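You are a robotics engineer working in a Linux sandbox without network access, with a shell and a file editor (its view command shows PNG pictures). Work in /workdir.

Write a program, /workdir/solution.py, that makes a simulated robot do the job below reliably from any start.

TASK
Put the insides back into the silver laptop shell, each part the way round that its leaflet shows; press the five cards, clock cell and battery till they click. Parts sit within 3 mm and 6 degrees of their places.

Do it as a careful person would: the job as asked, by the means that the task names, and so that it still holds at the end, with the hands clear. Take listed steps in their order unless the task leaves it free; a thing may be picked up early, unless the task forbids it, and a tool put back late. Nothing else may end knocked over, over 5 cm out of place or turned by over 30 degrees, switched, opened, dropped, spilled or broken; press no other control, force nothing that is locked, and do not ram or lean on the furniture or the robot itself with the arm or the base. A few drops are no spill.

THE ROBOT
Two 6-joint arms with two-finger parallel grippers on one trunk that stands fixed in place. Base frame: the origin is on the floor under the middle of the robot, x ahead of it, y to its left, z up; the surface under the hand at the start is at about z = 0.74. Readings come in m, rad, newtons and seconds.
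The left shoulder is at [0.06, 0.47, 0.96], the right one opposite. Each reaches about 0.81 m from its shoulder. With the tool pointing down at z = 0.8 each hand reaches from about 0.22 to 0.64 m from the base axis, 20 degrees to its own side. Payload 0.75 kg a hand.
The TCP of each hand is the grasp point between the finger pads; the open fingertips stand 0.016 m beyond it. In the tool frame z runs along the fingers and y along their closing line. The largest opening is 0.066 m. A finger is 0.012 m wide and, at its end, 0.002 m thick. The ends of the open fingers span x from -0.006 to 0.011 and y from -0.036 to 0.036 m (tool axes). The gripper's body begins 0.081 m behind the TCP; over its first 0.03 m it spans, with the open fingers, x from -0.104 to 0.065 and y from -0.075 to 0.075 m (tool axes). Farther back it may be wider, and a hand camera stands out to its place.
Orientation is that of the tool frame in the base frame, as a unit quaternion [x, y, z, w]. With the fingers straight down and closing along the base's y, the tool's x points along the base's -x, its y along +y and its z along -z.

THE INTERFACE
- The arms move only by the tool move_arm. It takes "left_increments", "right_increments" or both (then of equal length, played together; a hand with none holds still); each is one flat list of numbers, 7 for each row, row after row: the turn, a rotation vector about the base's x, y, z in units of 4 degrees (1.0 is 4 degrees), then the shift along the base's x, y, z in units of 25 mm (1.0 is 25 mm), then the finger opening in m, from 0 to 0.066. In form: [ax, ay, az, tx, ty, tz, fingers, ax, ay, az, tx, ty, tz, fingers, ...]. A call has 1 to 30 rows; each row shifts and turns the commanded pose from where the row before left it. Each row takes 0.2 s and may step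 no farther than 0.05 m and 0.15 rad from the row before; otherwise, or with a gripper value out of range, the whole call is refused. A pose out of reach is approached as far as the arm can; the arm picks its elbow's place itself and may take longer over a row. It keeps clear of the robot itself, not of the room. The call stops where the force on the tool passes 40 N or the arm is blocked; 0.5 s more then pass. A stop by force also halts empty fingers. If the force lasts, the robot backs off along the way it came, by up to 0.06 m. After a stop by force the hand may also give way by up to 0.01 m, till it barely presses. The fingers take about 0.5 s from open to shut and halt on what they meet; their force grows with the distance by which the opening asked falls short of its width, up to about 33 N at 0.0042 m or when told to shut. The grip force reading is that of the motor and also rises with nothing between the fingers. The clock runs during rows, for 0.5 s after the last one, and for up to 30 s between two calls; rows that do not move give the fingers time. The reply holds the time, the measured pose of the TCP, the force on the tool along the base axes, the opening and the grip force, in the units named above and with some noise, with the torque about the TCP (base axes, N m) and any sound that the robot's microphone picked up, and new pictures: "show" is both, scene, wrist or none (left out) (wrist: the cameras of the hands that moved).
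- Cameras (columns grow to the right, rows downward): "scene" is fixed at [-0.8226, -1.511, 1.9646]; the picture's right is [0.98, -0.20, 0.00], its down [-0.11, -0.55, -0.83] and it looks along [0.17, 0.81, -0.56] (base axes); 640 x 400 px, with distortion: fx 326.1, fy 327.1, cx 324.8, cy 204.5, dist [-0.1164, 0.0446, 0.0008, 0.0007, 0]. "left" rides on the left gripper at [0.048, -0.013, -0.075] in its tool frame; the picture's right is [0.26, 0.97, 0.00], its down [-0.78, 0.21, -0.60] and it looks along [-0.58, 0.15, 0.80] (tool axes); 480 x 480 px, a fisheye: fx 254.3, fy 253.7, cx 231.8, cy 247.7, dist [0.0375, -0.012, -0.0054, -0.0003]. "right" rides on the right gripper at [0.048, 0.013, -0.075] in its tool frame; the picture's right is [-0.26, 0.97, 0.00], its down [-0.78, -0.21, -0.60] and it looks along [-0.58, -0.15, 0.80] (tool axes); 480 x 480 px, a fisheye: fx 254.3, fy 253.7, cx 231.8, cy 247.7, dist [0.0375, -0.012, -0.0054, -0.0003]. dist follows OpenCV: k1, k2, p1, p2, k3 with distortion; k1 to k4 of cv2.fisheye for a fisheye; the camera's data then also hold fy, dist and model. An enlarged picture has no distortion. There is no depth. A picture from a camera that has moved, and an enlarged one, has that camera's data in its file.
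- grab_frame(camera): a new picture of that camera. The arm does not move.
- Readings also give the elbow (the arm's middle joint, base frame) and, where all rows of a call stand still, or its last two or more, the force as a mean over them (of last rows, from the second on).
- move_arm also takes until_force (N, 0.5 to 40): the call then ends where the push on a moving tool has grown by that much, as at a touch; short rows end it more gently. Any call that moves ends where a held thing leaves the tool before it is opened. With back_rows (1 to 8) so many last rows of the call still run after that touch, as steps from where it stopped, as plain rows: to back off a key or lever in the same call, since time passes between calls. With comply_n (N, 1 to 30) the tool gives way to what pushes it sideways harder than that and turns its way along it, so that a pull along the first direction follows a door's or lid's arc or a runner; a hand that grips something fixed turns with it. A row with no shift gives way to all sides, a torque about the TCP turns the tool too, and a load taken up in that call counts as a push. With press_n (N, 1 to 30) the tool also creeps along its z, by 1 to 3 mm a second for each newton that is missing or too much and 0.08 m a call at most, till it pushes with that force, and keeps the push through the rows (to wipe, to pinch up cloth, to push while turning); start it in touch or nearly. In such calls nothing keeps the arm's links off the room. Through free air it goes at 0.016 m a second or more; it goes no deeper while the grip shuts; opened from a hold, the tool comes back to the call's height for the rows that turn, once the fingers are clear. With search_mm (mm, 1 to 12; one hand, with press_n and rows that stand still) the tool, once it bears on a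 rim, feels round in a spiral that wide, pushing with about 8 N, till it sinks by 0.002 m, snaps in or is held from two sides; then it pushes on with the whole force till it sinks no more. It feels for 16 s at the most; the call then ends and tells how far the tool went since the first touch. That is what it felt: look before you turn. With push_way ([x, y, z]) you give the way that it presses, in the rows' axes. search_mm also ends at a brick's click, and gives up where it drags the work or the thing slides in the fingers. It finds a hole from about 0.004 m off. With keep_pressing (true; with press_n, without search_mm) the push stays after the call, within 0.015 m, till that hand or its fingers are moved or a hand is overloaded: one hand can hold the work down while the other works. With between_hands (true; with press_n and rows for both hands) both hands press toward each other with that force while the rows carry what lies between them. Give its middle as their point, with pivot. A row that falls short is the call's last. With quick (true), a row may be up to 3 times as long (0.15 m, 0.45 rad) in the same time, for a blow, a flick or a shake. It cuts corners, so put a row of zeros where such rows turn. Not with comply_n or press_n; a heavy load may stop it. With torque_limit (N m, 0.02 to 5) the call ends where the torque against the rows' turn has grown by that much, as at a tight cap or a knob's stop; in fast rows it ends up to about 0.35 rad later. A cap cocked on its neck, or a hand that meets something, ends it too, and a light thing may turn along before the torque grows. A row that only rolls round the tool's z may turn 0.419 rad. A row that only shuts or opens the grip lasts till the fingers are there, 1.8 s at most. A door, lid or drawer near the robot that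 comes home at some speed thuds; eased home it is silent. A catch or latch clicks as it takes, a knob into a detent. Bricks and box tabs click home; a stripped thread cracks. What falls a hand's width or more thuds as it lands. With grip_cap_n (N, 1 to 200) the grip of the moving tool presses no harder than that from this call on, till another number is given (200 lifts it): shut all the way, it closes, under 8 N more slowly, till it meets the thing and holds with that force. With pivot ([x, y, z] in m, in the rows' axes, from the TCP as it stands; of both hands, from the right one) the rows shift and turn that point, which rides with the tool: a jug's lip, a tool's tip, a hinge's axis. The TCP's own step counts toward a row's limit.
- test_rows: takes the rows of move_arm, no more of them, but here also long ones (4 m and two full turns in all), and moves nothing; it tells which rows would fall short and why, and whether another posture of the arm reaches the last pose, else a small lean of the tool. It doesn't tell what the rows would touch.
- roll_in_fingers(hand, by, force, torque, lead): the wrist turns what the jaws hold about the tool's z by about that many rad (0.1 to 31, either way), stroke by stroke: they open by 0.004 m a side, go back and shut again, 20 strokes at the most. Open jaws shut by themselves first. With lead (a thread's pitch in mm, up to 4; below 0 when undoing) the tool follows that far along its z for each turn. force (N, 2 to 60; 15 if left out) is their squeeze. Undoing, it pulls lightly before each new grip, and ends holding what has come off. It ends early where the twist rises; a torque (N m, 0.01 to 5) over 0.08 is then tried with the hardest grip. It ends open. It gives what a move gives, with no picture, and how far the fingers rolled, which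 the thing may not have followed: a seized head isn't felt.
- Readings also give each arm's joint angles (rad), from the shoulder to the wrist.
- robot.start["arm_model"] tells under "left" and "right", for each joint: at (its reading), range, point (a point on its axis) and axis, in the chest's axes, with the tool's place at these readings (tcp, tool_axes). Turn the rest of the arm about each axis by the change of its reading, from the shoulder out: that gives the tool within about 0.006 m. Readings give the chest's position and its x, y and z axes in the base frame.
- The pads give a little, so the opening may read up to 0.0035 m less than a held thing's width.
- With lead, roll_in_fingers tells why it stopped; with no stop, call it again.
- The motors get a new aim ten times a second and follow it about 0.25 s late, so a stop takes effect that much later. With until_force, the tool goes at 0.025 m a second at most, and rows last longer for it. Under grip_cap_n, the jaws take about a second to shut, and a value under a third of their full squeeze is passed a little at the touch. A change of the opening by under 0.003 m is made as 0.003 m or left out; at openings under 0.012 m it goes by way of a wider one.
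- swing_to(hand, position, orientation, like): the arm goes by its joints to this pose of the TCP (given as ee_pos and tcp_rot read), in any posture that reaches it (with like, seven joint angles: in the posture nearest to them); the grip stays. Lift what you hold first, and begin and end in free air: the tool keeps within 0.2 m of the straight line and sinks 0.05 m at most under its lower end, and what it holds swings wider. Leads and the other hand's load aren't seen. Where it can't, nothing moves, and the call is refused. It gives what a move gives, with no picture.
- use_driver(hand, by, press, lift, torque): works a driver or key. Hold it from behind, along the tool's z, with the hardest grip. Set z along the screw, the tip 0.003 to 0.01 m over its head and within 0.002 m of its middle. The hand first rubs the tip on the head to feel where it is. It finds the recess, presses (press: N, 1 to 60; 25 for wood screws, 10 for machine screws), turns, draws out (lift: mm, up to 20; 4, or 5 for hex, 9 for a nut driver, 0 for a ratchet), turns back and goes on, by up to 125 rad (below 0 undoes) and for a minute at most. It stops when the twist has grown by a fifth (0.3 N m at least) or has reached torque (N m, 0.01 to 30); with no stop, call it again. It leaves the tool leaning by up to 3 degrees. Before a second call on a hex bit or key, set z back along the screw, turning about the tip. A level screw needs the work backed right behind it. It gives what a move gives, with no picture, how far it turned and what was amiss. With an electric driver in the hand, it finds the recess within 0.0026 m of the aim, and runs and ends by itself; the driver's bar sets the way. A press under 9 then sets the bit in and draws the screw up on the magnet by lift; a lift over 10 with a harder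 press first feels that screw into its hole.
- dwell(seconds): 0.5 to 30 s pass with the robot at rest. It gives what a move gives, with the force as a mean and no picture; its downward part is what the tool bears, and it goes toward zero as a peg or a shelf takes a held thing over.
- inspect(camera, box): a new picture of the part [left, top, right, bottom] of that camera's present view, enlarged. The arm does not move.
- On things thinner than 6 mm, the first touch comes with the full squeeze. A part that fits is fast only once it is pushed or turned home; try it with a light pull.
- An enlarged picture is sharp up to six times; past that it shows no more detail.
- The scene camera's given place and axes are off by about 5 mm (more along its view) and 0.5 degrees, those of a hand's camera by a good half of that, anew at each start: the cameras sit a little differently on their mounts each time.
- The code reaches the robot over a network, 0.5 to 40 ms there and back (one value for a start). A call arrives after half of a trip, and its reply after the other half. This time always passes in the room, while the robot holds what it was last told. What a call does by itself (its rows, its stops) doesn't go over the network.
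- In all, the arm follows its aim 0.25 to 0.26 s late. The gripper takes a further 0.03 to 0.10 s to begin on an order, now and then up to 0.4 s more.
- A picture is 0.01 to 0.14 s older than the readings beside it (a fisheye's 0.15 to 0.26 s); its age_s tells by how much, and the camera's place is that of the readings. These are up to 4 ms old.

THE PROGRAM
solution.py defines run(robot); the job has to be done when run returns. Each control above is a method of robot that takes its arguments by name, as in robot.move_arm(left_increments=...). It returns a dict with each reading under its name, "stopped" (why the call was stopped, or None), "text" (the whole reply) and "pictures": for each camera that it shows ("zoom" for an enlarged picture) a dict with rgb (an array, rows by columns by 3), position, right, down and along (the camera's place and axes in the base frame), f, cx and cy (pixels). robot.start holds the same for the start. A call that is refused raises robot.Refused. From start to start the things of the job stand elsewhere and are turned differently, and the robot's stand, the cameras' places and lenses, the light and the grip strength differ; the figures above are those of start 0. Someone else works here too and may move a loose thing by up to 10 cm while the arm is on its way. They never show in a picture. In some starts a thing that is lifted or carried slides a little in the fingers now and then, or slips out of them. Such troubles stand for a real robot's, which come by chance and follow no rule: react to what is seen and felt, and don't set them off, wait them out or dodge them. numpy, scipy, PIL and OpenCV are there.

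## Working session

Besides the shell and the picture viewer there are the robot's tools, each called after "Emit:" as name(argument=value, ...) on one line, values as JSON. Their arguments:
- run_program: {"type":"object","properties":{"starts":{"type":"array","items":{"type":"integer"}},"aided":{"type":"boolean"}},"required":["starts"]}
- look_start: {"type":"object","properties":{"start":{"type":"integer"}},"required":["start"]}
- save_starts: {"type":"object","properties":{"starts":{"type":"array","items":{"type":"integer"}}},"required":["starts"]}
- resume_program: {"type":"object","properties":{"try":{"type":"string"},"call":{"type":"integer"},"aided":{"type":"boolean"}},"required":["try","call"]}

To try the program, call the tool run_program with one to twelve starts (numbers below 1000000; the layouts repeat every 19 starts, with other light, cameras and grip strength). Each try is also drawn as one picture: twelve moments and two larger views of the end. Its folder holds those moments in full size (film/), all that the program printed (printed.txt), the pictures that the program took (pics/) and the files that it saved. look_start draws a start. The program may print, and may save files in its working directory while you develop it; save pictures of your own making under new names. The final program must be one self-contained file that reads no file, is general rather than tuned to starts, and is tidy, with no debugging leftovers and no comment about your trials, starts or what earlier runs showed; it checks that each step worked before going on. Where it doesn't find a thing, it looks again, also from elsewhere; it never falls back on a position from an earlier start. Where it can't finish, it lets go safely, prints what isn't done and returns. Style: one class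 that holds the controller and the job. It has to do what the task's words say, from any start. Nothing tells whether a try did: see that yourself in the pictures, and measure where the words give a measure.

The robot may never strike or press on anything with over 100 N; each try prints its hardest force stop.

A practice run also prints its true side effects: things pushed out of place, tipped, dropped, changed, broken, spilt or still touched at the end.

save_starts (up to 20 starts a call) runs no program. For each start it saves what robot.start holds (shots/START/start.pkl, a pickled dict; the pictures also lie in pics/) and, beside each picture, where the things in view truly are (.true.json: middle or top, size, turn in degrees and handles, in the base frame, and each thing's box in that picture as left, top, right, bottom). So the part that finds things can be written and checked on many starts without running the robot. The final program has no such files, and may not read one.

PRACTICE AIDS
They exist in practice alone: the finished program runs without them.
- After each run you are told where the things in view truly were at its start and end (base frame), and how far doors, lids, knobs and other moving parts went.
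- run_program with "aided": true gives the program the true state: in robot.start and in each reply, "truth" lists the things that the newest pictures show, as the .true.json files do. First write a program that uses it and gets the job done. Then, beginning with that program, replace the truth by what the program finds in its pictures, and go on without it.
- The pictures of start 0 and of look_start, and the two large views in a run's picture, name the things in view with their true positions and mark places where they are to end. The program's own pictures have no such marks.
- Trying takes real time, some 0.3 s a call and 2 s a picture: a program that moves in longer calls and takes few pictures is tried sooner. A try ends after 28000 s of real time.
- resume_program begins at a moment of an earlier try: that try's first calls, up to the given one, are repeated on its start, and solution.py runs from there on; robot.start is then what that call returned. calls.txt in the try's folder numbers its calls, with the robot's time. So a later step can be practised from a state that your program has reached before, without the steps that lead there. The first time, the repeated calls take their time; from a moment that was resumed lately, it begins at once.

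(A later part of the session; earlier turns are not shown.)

```bash
cd /workdir && cat src/c_vision.py
```

```text
# Seeing. A view is an undistorted picture with its camera's pose; its fourth channel tells what is not hidden.

def project(view, points):
    local = apply(inverse(view.camera), points)
    return local[..., :2] / np.maximum(local[..., 2:], 1e-4) * view.focal + view.centre


def sample(image, pixels):
    pixels = np.clip(pixels, -9, 9999).astype(np.float32)
    return cv2.remap(image, pixels[..., 0], pixels[..., 1], cv2.INTER_LINEAR)


def tones(rgb):
    return np.log(np.asarray(rgb, np.float32) + 14)


def level(solid, z):
    return np.c_[solid.outline, np.full(len(solid.outline), z)]


def corners(solids):
    return np.vstack([level(solid, z) for solid in solids for z in (solid.low, solid.high)])


def daylight(image, before):
    """How far the tones of the mat lie from its own colour; `before` where too little of it shows."""
    red, green, blue = np.moveaxis(image[::3, ::3, :3], 2, 0)
    mat = (blue - red > .25) & (green - red > .12) & (green > 4.3)
    return np.median(image[::3, ::3, :3][mat], 0) - tones(COLOURS['mat']) if mat.mean() > .15 else before


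def make_view(picture, camera, light):
    image = np.dstack([tones(picture['rgb']), np.ones(picture['rgb'].shape[:2], np.float32)])
    return SimpleNamespace(image=image, camera=camera, focal=picture['f'], centre=np.array([picture['cx'], picture['cy']]),
                           light=daylight(image, light))


def hide(view, bodies):
    """The view with convex bodies, given by their corners, marked as hiding what lies behind them."""
    mask = np.ones(view.image.shape[:2], np.uint8)
    for body in bodies:
        depth = apply(inverse(view.camera), body)[:, 2:] - .015
        ahead = depth[:, 0] > 0
        if ahead.any():
            cuts = body[ahead, None] + (body[~ahead] - body[ahead, None]) * depth[ahead, None] / (depth[ahead, None] - depth[~ahead])
            outline = project(view, np.vstack([body[ahead], cuts.reshape(-1, 3)]))
            cv2.fillConvexPoly(mask, cv2.convexHull(np.int32(np.clip(outline, -3e4, 3e4))), 0)
    image = view.image.copy()
    image[..., 3] *= mask
    return SimpleNamespace(**{**vars(view), 'image': image})


def cast(eye, points):
    """Where the rays from the eye through the points meet the plane z = 0."""
    return eye[:2] + (points[..., :2] - eye[:2]) * eye[2] / np.maximum(eye[2] - points[..., 2:], 1e-3)


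def paint(solids, eye, origin, size, step):
    """The face seen at each cell of the plane z = 0: 2 i + 1 on top of solid i, 2 i + 2 on its side, else 0."""
    faces = np.zeros(np.ceil(size[::-1] / step).astype(int) + 1, np.int16)
    levels = sorted({z for solid in solids for z in (solid.low, solid.high)})

    def fill(points, face):
        outline = np.rint((cast(eye, points) - origin) / step * 8).astype(np.int32)
        cv2.fillConvexPoly(faces, cv2.convexHull(outline), face, shift=3)

    for below, above in zip(levels[:1] + levels, levels):
        for index, solid in enumerate(solids):
            if solid.low <= below < above <= solid.high:
                fill(np.vstack([level(solid, below), level(solid, above)]), 2 * index + 2)
        for index, solid in enumerate(solids):
            if solid.high == above:
                fill(level(solid, above), 2 * index + 1)
    return faces


def edges(solids):
    """Start, end and solid of all level edges, and whether each is an upper one."""
    rings = [(index, level(solid, z), z == solid.high) for index, solid in enumerate(solids) for z in dict.fromkeys((solid.high, solid.low))]
    return (np.vstack([ring for _, ring, _ in rings]), np.vstack([np.roll(ring, -1, 0) for _, ring, _ in rings]),
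            np.concatenate([[index] * len(ring) for index, ring, _ in rings]),
            np.concatenate([[upper] * len(ring) for _, ring, upper in rings]))


PROFILE = 4


def match_edges(solids, place, view, step, reach):
    """For points on the visible edges: how well the picture agrees at each shift across the edge, in steps."""
    start, end, owner, upper = edges(solids)
    length = norm(end - start)
    ends = np.cumsum(length)
    at = np.arange(step, ends[-1], np.clip(ends[-1] / 1200, 2 * step, 7 * step))
    edge = np.searchsorted(ends, at)
    share = 1 - (ends[edge] - at) / length[edge]
    points = start[edge] + (end - start)[edge] * share[:, None]
    normals = np.cross(unit(end - start), UP)[edge]
    eye = apply(inverse(place), view.camera[:3, 3])
    keep = sample(view.image[..., 3], project(view, apply(place, points))[None])[0] > .99
    keep &= (upper[edge] | (((eye - points) * normals).sum(1) > 0)) & (norm(eye - points) < 2.5 * (eye[2] - points[:, 2]))
    if keep.sum() < 8:
        return None
    edge, share, points, normals = edge[keep], share[keep], points[keep], normals[keep]
    spots = cast(eye, points)
    origin = spots.min(0) - (PROFILE + 3) * step
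    faces = paint(solids, eye, origin, np.ptp(spots, axis=0) + (2 * PROFILE + 6) * step, step / 3)
    fine = np.arange(-3 * PROFILE - 3, 3 * PROFILE + 4)
    cells = np.rint((spots - origin)[:, None] * 3 / step + fine[:, None] * normals[:, None, :2]).astype(int)
    faces = faces[cells[..., 1], cells[..., 0]]
    keep = (faces[:, 3 * PROFILE + 1] - 1) // 2 == owner[edge]
    if keep.sum() < 8:
        return None
    edge, share, points, normals, spots, faces = (values[keep] for values in (edge, share, points, normals, spots, faces))

    pixel = np.median(norm(eye - points)) / view.focal
    image = cv2.GaussianBlur(view.image, (0, 0), max(.5, .7 * step / pixel))
    shifts = np.arange(-reach - PROFILE, reach + PROFILE + 1)
    line = np.c_[spots, np.zeros(len(spots))][:, None] + shifts[:, None] * normals[:, None] * step
    real = np.mean([sample(image, project(view, apply(place, line + np.cross(normals, UP)[:, None] * step * side)))
                    for side in (-1, 0, 1)], 0)
    palette = tones([(0, 0, 0)] + [np.multiply(COLOURS[solid.colour], shade) for solid in solids for shade in (1, .45)])
    drawn = palette[faces]
    tops = faces[:, 3:-3:3] % 2 == 1
    light = np.median((real[:, reach:-reach, :3] - drawn[:, 3:-3:3])[tops], 0) if tops.any() else np.zeros(3)
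    tint = light - view.light - np.mean(light - view.light)
    drawn += light - tint * max(0, 1 - .12 / (norm(tint) + 1e-6))
    mirrors = np.array([False] + [solid.colour == 'metal' for solid in solids for _ in SIDES])[faces]
    sheen = palette[faces] + (np.median(real[:, :reach + 2, :3].mean(2), 1)[:, None] - palette[faces].mean(2))[..., None]
    drawn = np.where(mirrors[..., None], sheen, drawn)
    drawn = np.where(((faces == 0) | mirrors & (faces % 2 == 0))[..., None], real[:, -3:, :3].mean(1)[:, None], drawn)
    drawn = gaussian_filter1d(drawn, 2.6, axis=1)[:, 3:-3:3]

    taper = np.hanning(2 * PROFILE + 2)[1:-1]
    expected = np.diff(drawn, axis=1)
    found = sliding_window_view(np.diff(real[..., :3], axis=1), 2 * PROFILE, axis=1)
    contrast = np.einsum('ntc,ntc,t->n', expected, expected, taper)[:, None]
    energy = np.einsum('nkct,nkct,t->nk', found, found, taper)
    scores = np.einsum('ntc,nkct,t->nk', expected, found, taper) / np.sqrt((contrast + 1e-6) * (energy + .03 * contrast + 4e-4))
    clear = sliding_window_view(real[..., 3], 2 * PROFILE + 1, axis=1)[..., 1:-1].min(2) > .95
    keep = clear[:, reach] & (contrast[:, 0] > np.where(mirrors.any(1), .003, .012))
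    depth = eye[2] - points[:, 2:]
    pull = (normals + UP * ((points - eye) * normals).sum(1)[:, None] / depth) * eye[2] / depth / step
    return SimpleNamespace(scores=(scores * clear)[keep], rows=np.c_[pull, np.cross(points, pull)][keep], owner=owner[edge][keep],
                           edge=edge[keep], share=share[keep], points=points[keep]) if keep.sum() >= 8 else None


def pick_peaks(scores, expected, spread):
    """The best shift near the expected one in each row of scores, and its score."""
    reach, rows = scores.shape[1] // 2, np.arange(len(scores))
    before, middle, after = scores[:, :-2], scores[:, 1:-1], scores[:, 2:]
    shifts = np.arange(1 - reach, reach) + np.clip((after - before) / np.maximum(4 * middle - 2 * before - 2 * after, 1e-6), -.5, .5)
    peaks = np.where((middle >= before) & (middle > after), np.maximum(middle, 0), 0)
    best = np.argmax(peaks ** 3 / (1 + ((shifts - expected[:, None]) / spread) ** 2), 1)
    return shifts[rows, best], peaks[rows, best]


def best_slide(scores, rows, doubt):
    """The shift and turn in the plane, out of a lattice of them, that brings the most edges into agreement."""
    reach = scores.shape[1] // 2
    span = np.minimum(reach / np.maximum(np.percentile(np.abs(rows), 90, axis=0), 1e-9), 2.5 * doubt)
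    lattice = np.mgrid[-1:1:13j, -1:1:13j, 0:1, 0:1, 0:1, -1:1:9j].reshape(6, -1).T * span
    shifts = np.clip(np.rint(lattice @ rows.T).astype(int), -reach - 1, reach + 1)
    gains = np.pad(np.maximum(scores, 0) ** 3, ((0, 0), (1, 1)))
    return lattice[np.argmax(gains[np.arange(len(rows)), shifts + reach + 1].sum(1) - np.square(lattice / doubt).sum(1) / 2)]


def fit(solids, guess, views, doubt, error=4 * MM):
    """Fits a shape's pose to its edges in the views. `doubt` is the guess's spread along and about its own axes."""
    finest = max(.2 * MM, min(1.25 * apply(inverse(guess), view.camera[:3, 3])[2] / view.focal for view in views))
    coarsest = max(error / 8, finest)
    steps = np.geomspace(coarsest, finest, int(np.log(coarsest / finest) / np.log(2.2) + 1.9))
    place, prior = guess, np.diag(1 / np.square(doubt))
    for stage, step in enumerate([coarsest, *steps[1:], finest]):
        matches = [match for view in views for match in [match_edges(solids, place, view, step, 6 if stage else 10)] if match]
        if not matches:
            return SimpleNamespace(pose=guess, quality=0, count=0, information=np.zeros((6, 6)))
        scores, rows, owner = (np.concatenate([getattr(match, key) for match in matches]) for key in ('scores', 'rows', 'owner'))
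        back = difference(inverse(place) @ guess, np.eye(4))
        change = np.zeros(6) if stage else best_slide(scores, rows, np.array(doubt))
        for spread in (3, 3, 2, 2, 1.5, 1, .8, .8):
            shifts, peaks = pick_peaks(scores, rows @ change, spread)
            weights = np.clip(2 * peaks - .7, 0, 1) / (1 + ((shifts - rows @ change) / spread) ** 2) ** 2 / (2 + len(rows) / 100)
            information = rows.T * weights @ rows
            change = np.linalg.solve(information + prior, rows.T * weights @ shifts + prior @ back)
        place = place @ nudged(np.eye(4), change)
    agrees = (peaks > .55) & (np.abs(shifts - rows @ change) < 1.8)
    weights = 1 / np.sqrt(np.bincount(owner)[owner] + 4)
    return SimpleNamespace(pose=place, quality=agrees @ weights / weights.sum(), count=agrees.sum(), information=information)


def refit(solids, guess, views, doubt, error=4 * MM):
    """A fit that, as long as it comes out poor, is begun anew from beside the guess."""
    best = fit(solids, guess, views, doubt, error)
    score = 1.45 * best.quality * best.count
    for x, y in ((1, 0), (-1, 0), (0, 1), (0, -1)):
        if best.quality < .75:
            again = fit(solids, guess @ flat(.7 * error * x, .7 * error * y, 0), views, doubt, error / 2)
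            if again.quality * again.count > score:
                best, score = again, again.quality * again.count
    return best


def doubts(kind, shift, height, tilt, yaw):
    """The spread of a guess. The round cell shows no turn, and a plate on edge shows little of its height and tilt."""
    if 'upright' in kind:
        shift, height, tilt = shift + .002, height / 5, tilt / 5
    return [shift, shift, height, tilt, tilt, .001 if kind == 'cell' else yaw]


def handedness(view, place):
    """How much more a hinge looks like the right one than like the left one, in standard deviations."""
    x, y = MM * np.array(np.meshgrid(np.arange(-15, 16), np.arange(-17, 18)))
    image = hide(view, [apply(place, corners([solid])) for solid in SHAPES['hinge'][1:]]).image
    image = cv2.GaussianBlur(image, (0, 0), .4 * MM * view.focal / norm(view.camera[:3, 3] - place[:3, 3]))
    image = sample(image, project(view, apply(place, np.dstack([x, y, 0 * x + .002]))))
    seen = cv2.erode(np.float32(image[..., 3] > .99), np.ones((3, 3)))
    fine, coarse = (cv2.GaussianBlur(image[..., 1] * seen, (0, 0), size) / (cv2.GaussianBlur(seen, (0, 0), size) + 1e-6)
                    for size in (.7, 2.5))
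    pattern = np.vstack([-MOTTLING[::-1, ::-1], np.zeros((7, 15)), MOTTLING]) * seen[1::2, 1::2]
    return (np.tanh((fine - coarse) / .015)[1::2, 1::2] * pattern).sum() / (np.linalg.norm(pattern) + 1e-6)


SHINY = ('silver', 'steel', 'metal', 'chrome', 'brass', 'black', 'soot')
HUES = np.float32([[1 / 3, 1, 0], [1 / 3, -1, -1], [1 / 3, 0, 1]])


def survey(view, centre, half, step):
    """The view on a level square round a point: how much each cell is like each colour, the light taken from the mat."""
    line = np.arange(-half, half, step)
    image = cv2.GaussianBlur(view.image, (0, 0), max(.3, .4 * step * view.focal / norm(view.camera[:3, 3] - centre)))
    image = sample(image, project(view, centre + np.dstack([*np.meshgrid(line, line), np.zeros((len(line), len(line)))])))
    seen = image[..., 3] > .99
    features = (image[..., :3] - view.light) @ HUES
    likeness = {}
    for name, colour in COLOURS.items():
        hue = tones(colour) @ HUES
        apart = (features - hue) / np.float32([.3 if name in SHINY else .22, *(.06 + .12 * norm(hue[1:])) * np.array([1, 1.3])])
        likeness[name] = np.float16(seen / (1 + np.square(apart).sum(2) / 5) ** 2)
    likeness[''] = np.maximum(likeness['mat'], likeness['pink'])
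    return SimpleNamespace(likeness=likeness, seen=seen, origin=centre - (half, half, 0), step=step)


@cache
def stencils(kind, step):
    """For each turn of a shape and each of its colours: plus where the colour should be, minus round about."""
    solids = SHAPES[kind]
    radius = norm(corners(solids)[:, :2]).max()
    cells = 2 * int(radius / step + 4.5) + 1
    middle = (4 * cells - 1) / 2
    faces = paint(solids, UP * 99, np.full(2, -middle * step / 4), np.full(2, cells * step), step / 4)[:4 * cells, :4 * cells]
    names = np.array([''] + [solid.colour for solid in solids for _ in SIDES])[faces]
    around = cv2.dilate(np.uint8(faces > 0), np.ones((25, 25))) > 0
    areas = {name: around & (names == name) for name in sorted(set(names.flat)) if (names == name).sum() > 16 * 14}
    shares = np.sqrt([area.sum() for area in areas.values()])
    weights = np.dstack([area / area.sum() - .7 * (around & ~area) / (around & ~area).sum() for area in areas.values()])
    weights = 16 * weights.astype(np.float32)
    yaws = np.linspace(0, 360, 4 * int(radius / step * .7 + 1), endpoint=False) if kind != 'cell' else [0.]
    turned = (cv2.warpAffine(weights, cv2.getRotationMatrix2D((middle, middle), -yaw, 1), weights.shape[:2]) for yaw in yaws)
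    turned = [cv2.split(cv2.resize(stencil, (cells, cells), interpolation=cv2.INTER_AREA)) for stencil in turned]
    return list(areas), shares / shares.sum(), np.radians(yaws), turned


def search(kind, plan, count=2):
    """The places in a survey that look most like a kind of thing, as (score, x, y, yaw)."""
    radius = norm(corners(SHAPES[kind])[:, :2]).max()
    shrink = max(1, int(np.sqrt(radius * .7 * MM) / 2.2 / plan.step + .5))
    step = plan.step * shrink
    names, shares, yaws, turned = stencils(kind, round(step, 5))
    size = len(plan.likeness['']) // shrink
    layers = [np.float32(plan.likeness[name][:size * shrink, :size * shrink]) for name in names]
    layers = [np.pad(cv2.resize(layer, (size, size), interpolation=cv2.INTER_AREA), len(turned[0][0]) // 2) for layer in layers]
    scores = np.array([sum(share * np.log(.08 + np.maximum(cv2.matchTemplate(layer, stencil, cv2.TM_CCORR), 0))
                           for layer, stencil, share in zip(layers, stencil_set, shares)) for stencil_set in turned])
    best, found = np.exp(scores.max(0)), []
    for _ in range(count):
        row, column = np.unravel_index(best.argmax(), best.shape)
        found.append((best[row, column], *(plan.origin[:2] + np.array([column, row]) * step + (step - plan.step) / 2),
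                      yaws[scores[:, row, column].argmax()]))
        cv2.circle(best, (int(column), int(row)), int(radius / step * .7), -1, -1)
    return found
```

```bash
cd /workdir && cat src/m_motion.py src/n_look.py src/o_find.py
```

```text
WIDEST = .066
TABLE = .74
TIP = pose((.003, 0, .0165))
LENS = {'left': np.array([.045, -.013, -.0915]), 'right': np.array([.045, .013, -.0915])}
LANDMARKS = MM * np.array([(-115, 80, 8), (110, 85, 8), (-115, -25, 8), (135, -90, 8), (55, -80, 8), (45, 45, 8), (-80, -95, 8)])
POSTURES = (0, 5), (0, -20), (0, 42), (70, 18), (140, -8), (-70, 30), (-140, -8), (0, 30), (35, 42)
ERROR_SPREAD = np.r_[np.tile([.02, .01, .01, .04, .04, .04, .003, .003, .003, .006, .006, .006], 2), .1, .1, .001, .0002, .0002, .2]
SWEEP = (.29, .13), (.48, .11), (.67, .11), (.67, .32), (.48, .32), (.29, .32), (.29, .53), (.48, .53), (.67, .53)
# Points of the gripper that have to keep before the face of the robot's stand, or above its top and the arms' bases on it.
BULK = MM * np.array([*product((-105, 55), (-20, 20), (-110, -134, -158)), *product((-24, 21), (-65, 65), (-35, -78, -121))])
STAND, STAND_TOP, BASE_TOP = .181, .845, .891
PARKED = {hand: pose((.3, SHOULDER[hand][1], .93), tool_axes(0)) for hand in HANDS}


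class LaptopAssembler:
    """Puts the parts back into the laptop. A step that does not work out raises a RuntimeError and is tried anew."""

    def __init__(self, robot):
        self.robot = robot
        self.reading = robot.start
        self.troubles = RuntimeError, ValueError, cv2.error, robot.Refused
        self.offsets = {hand: np.zeros(6) for hand in HANDS}
        self.mount = {hand: np.eye(4) for hand in HANDS}
        self.optics = {hand: (picture['f'], (picture['cx'], picture['cy']), self.lens(hand, picture))
                       for hand in HANDS for picture in [robot.start['pictures'][hand]]}
        self.table = TABLE
        self.shell = SimpleNamespace(kind='shell', solids=SHAPES['shell'], pose=None)
        self.parts = []
        for kind, base, x, y, z, yaw in STEPS:
            base = next(thing for thing in (self.shell, *self.parts) if thing.kind == base)
            self.parts.append(SimpleNamespace(kind=kind, solids=SHAPES[kind], pose=None, base=base, placed=False, clicked=False,
                                              trouble='its turn did not come', lying=None,
                                              home=flat(x * MM, y * MM, z * MM, yaw * DEG)))
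        self.clutter = []
        self.mat = None
        self.barred = []
        self.clicks = 0
        self.held = {hand: None for hand in HANDS}
        self.light = {hand: 0 for hand in HANDS}
        self.blur = {hand: 5 * MM for hand in HANDS}
        self.opening = {hand: WIDEST for hand in HANDS}
        self.aim = {hand: self.joints(hand) + slack(hand, self.joints(hand))[0] for hand in HANDS}

    # Moving. All poses are those of the point between the fingertips.

    def joints(self, hand):
        rough = np.array(self.reading[hand + '_joint angles'])[[0, 1, 3, 4, 5, 6]] * MIRROR[hand]
        tool = pose(self.reading[hand + '_ee_pos'], Rotation.from_quat(self.reading[hand + '_tcp_rot']).as_matrix())
        fine = backward(hand, tool, rough)
        return fine if np.abs(fine - rough).max() < .03 else rough

    def tip(self, hand):
        return forward(hand, self.joints(hand) + self.offsets[hand])[0] @ TIP

    def solve(self, hand, tip, near=None):
        return backward(hand, tip @ inverse(TIP), near) - self.offsets[hand]

    def line(self, hand, goals, pace, start=None, near=None):
        """Joint angles along straight lines through the goals, one set for each row."""
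        start, path = (self.tip(hand), [self.joints(hand)]) if start is None else (start, [near])
        for goal in goals:
            step = difference(goal, start)
            count = int(max(norm(step[:3]) / pace, norm(step[3:]) / min(.11, 10 * pace))) + 1
            for share in np.arange(1, count + 1) / count:
                path.append(self.solve(hand, nudged(start, step * share), path[-1]))
                if np.isnan(path[-1]).any():
                    raise RuntimeError('out of reach')
            start = goal
        return path[1:]

    def play(self, hand, path, push=None, opening=None, wait=0, free=True, **options):
        """Follows joint angles, aiming ahead by the joints' sag and friction and by the force to push with."""
        if opening is not None:
            self.opening[hand] = float(np.clip(opening, 0, WIDEST))
        start = before = self.joints(hand)
        sense, aims = np.zeros(6), []
        for q, force in zip(path, np.broadcast_to(np.zeros(3) if push is None else push, (len(path), 3))):
            sense = np.clip(sense + (q - before) / .0007, -1, 1)
            sag, band = slack(hand, q)
            aims.append(q + sag + band * sense + force @ forward(hand, q)[1][:3] / STIFFNESS)
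            before = q
        stopped = self.send(hand, aims + [aims[-1] if aims else self.aim[hand]] * wait, options)
        q = self.joints(hand)
        sag, band = slack(hand, q)
        if free and not stopped:
            slid = (q - start) * sense > .0015
            lead = self.aim[hand] - q - sag
            self.aim[hand] = self.aim[hand] + .7 * (np.where(slid, band * sense, np.clip(lead, -band, band)) - lead)
        return stopped

    def send(self, hand, aims, options):
        rows, before = [], forward(hand, self.aim[hand])[0]
        for aim in aims:
            after = forward(hand, aim)[0]
            step = difference(after, before)
            count = int(max(norm(step[:3]) / .048, norm(step[3:]) / .145)) + 1
            rows += [[*step[3:] / count / (4 * DEG), *step[:3] / count / .025, self.opening[hand]]] * count
            before = after
        for first in range(0, len(rows), 30):
            increments = [float(value) for row in rows[first:first + 30] for value in row]
            self.reading = self.robot.move_arm(**{hand + '_increments': increments}, **options)
            self.clicks += any(sound in self.reading['text'] for sound in ('snap', 'click'))
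            if self.reading['stopped']:
                self.aim[hand] = self.joints(hand)
                if self.held[hand] and 'left the tool' in self.reading['stopped']:
                    self.lose(hand)
                return self.reading['stopped']
        self.aim[hand] = aims[-1]

    def move(self, hand, *goals, pace=.02, **options):
        return self.play(hand, self.line(hand, goals, pace), **options)

    def steering(self, hand, goal):
        """What the held part, or else the fingertips, lack to a goal in x, y, z and turn, and the joint steps for each of these.
        The shoulder does the upright part, and the wrist, which has the least friction, the rest."""
        place = self.tip(hand) @ self.held[hand].place if self.held[hand] else self.tip(hand)
        tool, jacobian = forward(hand, self.joints(hand) + self.offsets[hand])
        jacobian[:3] += np.cross(jacobian[3:].T, (place - tool)[:3, 3]).T
        steps, rows = np.eye(6)[:, [1, 3, 4, 5]], [0, 1, 2, 5]
        return difference(goal, place)[rows], steps @ np.linalg.inv((jacobian @ steps)[rows])

    def bearing(self, hand):
        """The upward force that the shoulder feels, its own friction included."""
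        force = np.array(self.reading.get(hand + '_mean force', self.reading[hand + '_ft_force']))
        lever = apply(self.tip(hand), (0, 0, -HAND)) - SHOULDER[hand]
        return force[2] - lever[2] * (force[:2] @ lever[:2]) / (lever[:2] @ lever[:2])

    def hover(self, hand, tip):
        """Comes down slowly to a pose; gives the bearing beyond which the hand can be taken to touch something."""
        self.move(hand, tip, pace=.004, wait=2)
        heavy = self.held[hand] and HANDLING[self.held[hand].part.kind].squeeze > 50
        return np.clip(self.bearing(hand), 0 if heavy else 2.2, 4) + 2.5

    def lower(self, hand, goal, stop, rim, touch):
        """Lets the hand down to a height over a goal, or till it touches, and gives the height reached.
        It is lined up with the goal by the time that it passes the height of a rim."""
        patience = 5
        for _ in range(40):
            miss, steps = self.steering(hand, goal)
            height = -miss[2]
            if height < stop + .4 * MM or self.bearing(hand) > touch:
                break
            sink = min(height - stop, max(1.1 * MM, (height - (rim if height > rim - 1.5 * MM else max(stop, 0))) / 2))
            if height < rim - 1.5 * MM and self.held[hand]:
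                miss *= 0
            elif patience and rim < height < rim + 2.5 * MM and norm(miss[:2]) + .02 * abs(miss[3]) > .45 * MM:
                sink, patience = 0, patience - 1
            self.send(hand, [self.aim[hand] + steps @ (miss * (.7, .7, 0, .7) - (0, 0, sink, 0))] * 3, {})
            if "robot's body" in self.reading['text']:
                self.barred.append(self.tip(hand))
                raise RuntimeError('the arm would meet the robot')
        return height

    def hop(self, hand, goal, rise):
        """Lifts the hand a little and leaves it ready to come down toward a goal."""
        miss, steps = self.steering(hand, goal)
        aim = self.aim[hand] + steps @ (miss * (1, 1, 0, 1) + (0, 0, rise, 0))
        over = aim + steps[:, 2] * 1.5 * MM - 2 * slack(hand, self.joints(hand))[1] * (0, 1, 0, 0, 0, 0)
        self.send(hand, [over, over, (over + aim) / 2, aim, aim, aim], {})

    def allowed(self, hand, tips, margin=.02):
        """Whether the arm reaches poses with its gripper clear of the table and of the robot's own stand."""
        x, y, z = np.moveaxis(apply(tips, BULK), -1, 0)
        free = np.all((x > STAND) | (z > np.where(np.abs(y - SHOULDER[hand][1]) < .06, BASE_TOP, STAND_TOP)), -1)
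        for tip in self.barred:
            free &= (norm((tips - tip)[..., :3, 3]) > .04) | (norm(norm((tips - tip)[..., :3, :3])) > .3)
        lowest = (tips[..., 2, :3] @ BODY.T).min(-1) + tips[..., 2, 3]
        return free & (lowest > self.table + .022) & (leeway(self.solve(hand, tips)) > margin)

    def ceiling(self, points, reach):
        """A height that is safely above all that lies within reach of some points."""
        tops = [apply(thing.pose, corners(thing.solids))[:, 2].max() for thing in self.things(*self.clutter)
                if norm(points[..., :2] - thing.pose[:2, 3]).min() < reach]
        top = max(tops, default=self.table)
        return top + np.clip(.6 * (top - self.table), .018, .035)

    def raised(self, hand, tip, height):
        """A pose with the hand and its load above a height, drawn in as far as the arm's reach needs."""
        hold = self.held[hand]
        lowest = apply(tip, np.vstack([gripper(self.opening[hand]), *([apply(hold.place, corners(hold.part.solids))] if hold else [])]))
        inward = unit((SHOULDER[hand] - tip[:3, 3]) * (1, 1, 0))
        for back in np.arange(0, .15, .005):
            goal = shifted(tip, UP * max(0, height - lowest[:, 2].min()) + inward * back)
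            if leeway(self.solve(hand, goal)) > -.01:
                return goal
        return tip

    def arc(self, hand, start, goal, first, height):
        """Joint angles along a straight line above a height, with the wrist turning the way that its joints allow."""
        last = self.solve(hand, goal)
        if np.isnan(last).any():
            raise RuntimeError('out of reach')
        count = int(max(norm(goal[:3, 3] - start[:3, 3]) / .035, np.abs(last - first).max() / .12)) + 1
        path = []
        for share in np.arange(1, count + 1) / count:
            q = first + share * (last - first)
            axes = forward(hand, q + self.offsets[hand])[0][:3, :3]
            straight = self.solve(hand, self.raised(hand, pose(start[:3, 3] + share * (goal - start)[:3, 3], axes), height), q)
            path.append(straight if leeway(straight) > -.01 else q)
        return path

    def travel(self, hand, goal, **options):
        """Takes a hand to a pose, above everything on the table and with the other hand out of the way."""
        other = HANDS[hand == 'left']
        if norm(self.tip(other)[:2, 3] - goal[:2, 3]) < .36 and norm(self.tip(other)[:3, 3] - PARKED[other][:3, 3]) > .05:
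            self.travel(other, PARKED[other])
        start = self.tip(hand)
        step = difference(goal, start)
        if norm(step[:2]) < .012 and norm(step[3:]) < .15:
            return self.move(hand, goal, **options)
        hold = self.held[hand]
        reach = .12 + (norm(corners(hold.part.solids)).max() if hold else .08)
        height = max(self.table + (.042 if hold else .075), self.ceiling(np.linspace(start[:2, 3], goal[:2, 3], 20), reach))
        first, last = (self.raised(hand, tip, height) for tip in (start, goal))
        path = self.line(hand, [first, first], .015) if first[2, 3] > start[2, 3] else []
        path += self.arc(hand, first, last, path[-1] if path else self.joints(hand), height)
        path += self.line(hand, [last, goal], .015, last, path[-1]) if last[2, 3] > goal[2, 3] else []
        if self.play(hand, path, **options):
            raise RuntimeError('the %s arm was stopped on its way' % hand)

    # Looking.

    def lens(self, hand, picture):
        """The pose of a picture's camera relative to the fingertips, before calibration."""
        axes = np.transpose([picture['right'], picture['down'], picture['along']])
        return pose(LENS[hand], forward(hand, self.joints(hand))[0][:3, :3].T @ axes)

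    def snapshot(self, hand, point, size):
        """An enlarged view round a point from where the hand is now."""
        (focal, centre, lens), tip = self.optics[hand], self.tip(hand)
        ray = apply(inverse(tip @ self.mount[hand] @ lens), point)
        half = np.clip(focal * np.arctan(size / 2 / norm(ray)), 45, 200)
        middle = centre + unit(ray[:2]) * focal * np.arctan2(norm(ray[:2]), ray[2])
        middle = np.clip(middle, half, 480 - half)
        picture = self.robot.inspect(camera=hand, box=[int(edge) for edge in (*(middle - half), *(middle + half))])['pictures']['zoom']
        joints, given = self.joints(hand), self.lens(hand, picture)
        view = make_view(picture, tip @ self.mount[hand] @ given, self.light[hand])
        vars(view).update(hand=hand, joints=joints, given=given, point=point, size=size)
        self.light[hand] = view.light
        return hide(view, fingers(tip, self.reading[hand + '_finger_gap'], self.blur[hand]))

    def look(self, point, size, hands=HANDS, distance=.12, wish=None, tilt=.15):
        """Moves a hand's camera over a point and takes a view. `wish` is a heading, from straight out, and a lean."""
        options, floor = [], max(self.table + .058, self.ceiling(point, .16) - .015)
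        for hand in hands:
            outward = np.arctan2(*(point - SHOULDER[hand])[1::-1])
            wished = tool_axes(outward + wish[0] * DEG, wish[1] * DEG) if wish else None
            for heading in outward + np.radians([0, 35, -35, 70, -70, 105, -105, 140, -140]):
                for lean in np.radians([-20, -8, 5, 18, 30, 42]):
                    axes = tool_axes(heading, lean)
                    ray = axes @ (-np.sin(tilt), 0, np.cos(tilt))
                    tip = point - axes @ LENS[hand] - ray * max(distance, size * .9)
                    tip = pose(tip + ray / ray[2] * max(0, floor - tip[2]), axes)
                    if self.allowed(hand, tip, .05):
                        travel = norm(self.solve(hand, tip) - self.joints(hand))
                        options.append((norm(turn_vector(axes @ wished.T)) if wish else np.arccos(-ray[2]) + .1 * travel, hand, tip))
        if not options:
            raise RuntimeError('no place to look from')
        _, hand, tip = min(options, key=lambda option: option[0])
        self.travel(hand, tip, wait=3, opening=WIDEST)
        return self.snapshot(hand, point, size)

    def find_shell(self, hand):
        """A first view of the whole shell, and the shell's pose in it."""
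        for x, y in ((.39, .04), (.45, -.1), (.45, .18), (.3, 0)):
            point = np.array([x, y, self.table + .006])
            view = self.look(point, .42, [hand], tilt=.1)
            fits = [fit(SHAPES['shell'], flat(x, y, self.table, yaw + half), [view], [.02] * 3 + [.06] * 3, .025)
                    for _, x, y, yaw in search('shell', survey(view, point, .33, .003), 3) for half in (0, np.pi)]
            best = max(fits, key=lambda found: found.quality * found.count)
            if best.quality > .65 and best.count > 120:
                return view, best
        raise RuntimeError('the shell was not found')

    def calibrate(self):
        """Finds the shell, the joints' offsets and the cameras' mounts from views of the shell in many postures."""
        sightings, errors = [], np.zeros(30)
        for hand in HANDS:
            sightings.append(self.find_shell(hand))
            origin = self.shell.pose if hand != HANDS[0] else flat(*sightings[0][1].pose[:2, 3], TABLE, yaw_of(sightings[0][1].pose))
            errors = self.adjust(sightings, errors * (np.arange(30) < 24), origin)
            marks = apply(self.shell.pose, LANDMARKS)
            marks = marks[np.argsort(norm(marks - SHOULDER[hand]))]
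            for mark, wish in zip(marks[[1, 0, 2, 3, 0, 1, 0, 4, 2]], POSTURES):
                view = self.look(mark, .16, [hand], wish=wish)
                found = fit(SHAPES['shell'], self.shell.pose, [view], [.005] * 3 + [.02] * 3, 3 * MM + 2.5 * self.blur[hand])
                if found.quality > .65 and found.count > 80:
                    sightings.append((view, found))
                    errors = self.adjust(sightings, errors, origin)
                    self.blur[hand] = max(.5 * MM, .65 * self.blur[hand])
            if self.blur[hand] > .6 * MM:
                raise RuntimeError('the %s arm could not be calibrated' % hand)

    def adjust(self, sightings, errors, origin):
        """Solves for both arms' joint offsets and camera mounts and for the shell's shift from `origin`."""
        measured = []
        for view, found in sightings:
            camera = inverse(found.pose) @ view.camera
            focus = pose(camera[:3, 3] - camera[:3, 2] * camera[2, 3] / camera[2, 2])
            lever = np.eye(6)
            lever[:3, 3:] = np.cross(focus[:3, 3], np.eye(3))
            spread = lever @ np.linalg.inv(found.information + np.eye(6)) @ lever.T + np.diag([.3 * MM] * 3 + [.0015] * 3) ** 2
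            measured.append((view, inverse(camera) @ focus, inverse(focus), np.linalg.inv(np.linalg.cholesky(spread))))

        def unpack(values, hand):
            first, place = 12 * HANDS.index(hand), pose(LENS[hand])
            return values[first:first + 6], nudged(place, values[first + 6:first + 12]) @ inverse(place)

        def misses(values):
            arms, shell = {hand: unpack(values, hand) for hand in HANDS}, inverse(nudged(origin, values[24:]))
            return np.concatenate([values / ERROR_SPREAD] + [
                weight @ difference(back @ shell @ forward(view.hand, view.joints + arms[view.hand][0])[0] @ TIP
                                    @ arms[view.hand][1] @ view.given @ focus, np.eye(4))
                for view, focus, back, weight in measured])

        errors = least_squares(misses, errors, loss='soft_l1', f_scale=2, x_scale=.001, ftol=1e-4).x
        for hand in HANDS:
            self.offsets[hand], self.mount[hand] = unpack(errors, hand)
        self.shell.pose = nudged(origin, errors[24:])
        self.table = self.shell.pose[2, 3]
        return errors

    # Finding the parts.

    def things(self, *without):
        """Everything that is known to lie on the table."""
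        without = [*without, *(hold.part for hold in self.held.values() if hold)]
        return [thing for thing in (self.shell, *self.parts, *self.clutter)
                if thing.pose is not None and all(thing is not other for other in without)]

    def assembly(self, base, without=None):
        """A thing and all the parts that it holds."""
        return [base] + join(self.assembly(part, without) for part in self.parts
                             if part.base is base and part.placed and part is not without)

    def masked(self, views, part, *others):
        """The views without what stands higher than a part, and without the brackets that could be taken for its edges."""
        top = self.middle(part)[2] + MM
        bodies = [apply(thing.pose, corners([solid])) for thing in self.things(part, *others, *self.clutter)
                  for solid in thing.solids[thing.kind in ('shell', 'board'):]
                  if thing.pose[2, 3] + solid.high > top or thing is self.shell and solid.colour == part.solids[0].colour]
        return [hide(view, bodies) for view in views]

    def recognise(self, kind, guess, views, error, method=fit):
        """The best fit of a kind of part near a guess, whichever way round it lies."""
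        doubt = doubts(kind, error, .004, .1 if kind == 'pipe' else .03, .1)
        length, width, _ = np.ptp(corners(SHAPES[kind]), axis=0)
        turns = 1 if kind in EQUAL_TURNS or 'upright' in kind else 4 if abs(length - width) < .0045 else 2
        fits = [method(SHAPES[kind], guess @ flat(0, 0, 0, 2 * np.pi * k / turns), views, doubt, error) for k in range(turns)]
        return max(fits, key=lambda found: found.quality + .02 * (found is fits[0]))

    def spot(self, part, views):
        """Seeks a part in wide views, passing over the places where other parts are known to be.
        The cell is too small there for its edges to be fitted, and goes by its colours alone."""
        candidates = [(*candidate, view) for view in views for candidate in search(part.kind, view.plan)]
        others = [other for other in self.things(part) if other.kind == part.kind or other.kind in THIN and part.kind in THIN]
        tried, best = [other.pose[:2, 3] for other in others], None
        for score, x, y, yaw, view in sorted(candidates, key=lambda candidate: -candidate[0]):
            if score < .27 or best and score < best.score or len(tried) > len(others) + 5:
                break
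            if any(norm(spot - (x, y)) < .02 for spot in tried) or cv2.pointPolygonTest(self.mat, (x, y), True) < -.06:
                continue
            tried.append(np.array([x, y]))
            point, eye = np.array([x, y, view.point[2]]), view.camera[:3, 3]
            near = sorted((other for other in views if np.abs(project(other, point) - 240).max() < 220),
                          key=lambda other: unit(point - other.camera[:3, 3])[2])[:3]
            under = self.surface(point, part)
            for z in (self.table + PEDESTAL, under) if part.kind in THIN and under > self.table else (under,):
                guess = flat(*(eye + (point - eye) * (eye[2] - z - part.solids[0].high) / (eye[2] - point[2]))[:2], z, yaw)
                found = self.recognise(part.kind, guess, near, .005) if part.kind != 'cell' else SimpleNamespace(pose=guess, quality=1)
                found.score = score * min(1, found.quality / .75)
                if found.quality > .45 and (not best or (found.score, found.quality) > (best.score, best.quality)):
                    best = found
        if best and best.score > (.6 if part.kind == 'cell' else .27 if best.quality > .8 else .36):
            part.pose = best.pose
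            return True
        return False

    def surface(self, point, *without):
        """The height of whatever lies under a point."""
        heights = self.table + np.arange(0, .03, .001)
        free = clearance(np.array([[(*point[:2], z)] for z in heights]), self.things(*without)) > 0
        return heights[np.argmax(free)]

    def overview(self, x, y):
        view = self.look(np.array([x, y, self.table + .008]), .38, [HANDS[int(y < 0)]], distance=.3, tilt=0)
        view.plan = survey(view, view.point, .19, .001)
        return view

    def sweep(self):
        """Looks over the whole table and finds the parts that are not in their places."""
        views = [self.overview(x, y * side) for side in SIDES for x, y in SWEEP]
        self.chart(views)
        loose = [(part, part.pose) for part in self.parts if not part.placed and not part.lying]
        for part, _ in loose:
            part.pose = None
        for part, before in sorted(loose, key=lambda pair: -self.span(pair[0])):
            if not self.spot(part, views):
                part.pose = before

    def chart(self, views):
        """Finds the mat, the pink pads and the leaflet."""
        step, origin = .004, np.array([.1, -.8])
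        shares, total = np.zeros((2, 400, 400)), np.full((400, 400), 1e-9)
        for view in views:
            plan = survey(view, np.array([.9, 0, self.table]), .8, step)
            ground = np.dstack([*np.meshgrid(*(origin[:, None] + np.arange(400) * step)), np.full((400, 400), self.table)])
            weight = plan.seen * unit(ground - view.camera[:3, 3])[..., 2] ** 16
            shares += weight * [plan.likeness['mat'], plan.likeness['pink']]
            total += weight

        def patches(mask, size):
            mask = cv2.morphologyEx(np.uint8(mask), cv2.MORPH_OPEN, np.ones((size, size)))
            outlines = cv2.findContours(mask, cv2.RETR_EXTERNAL, cv2.CHAIN_APPROX_SIMPLE)[0]
            return [origin + outline[:, 0] * step for outline in outlines if cv2.contourArea(outline) > 200]

        def thing(kind, outline, slabs):
            outline = cv2.convexHull(np.float32(outline))[:, 0] / MM
            solids = join(prism(outline + (back, 0), 0, high, 'white') for back, high in slabs)
            return SimpleNamespace(kind=kind, solids=solids, pose=flat(0, 0, self.table))

        mat, pink = shares / total > .35
        self.mat = cv2.convexHull(np.float32(np.vstack(patches(mat, 7))))
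        inside = cv2.fillConvexPoly(np.zeros((400, 400), np.uint8), np.int32((self.mat - origin) / step), 1) > 0
        pink = cv2.morphologyEx(np.uint8(pink & inside), cv2.MORPH_CLOSE, np.ones((5, 5))) > 0
        high = PEDESTAL / MM if all(part.placed for part in self.parts if part.kind in THIN) else 5.5
        self.clutter = [thing('pad', cv2.boxPoints(cv2.minAreaRect(np.float32(outline))), [(0, high)]) for outline in patches(pink, 3)]
        self.clutter += [thing('leaflet', outline, [(.3 * high - 12, high) for high in range(40, 360, 40)])
                         for outline in patches(inside & ~mat & ~pink & (total > 1e-6), 17) if outline[:, 0].min() > .6]
```

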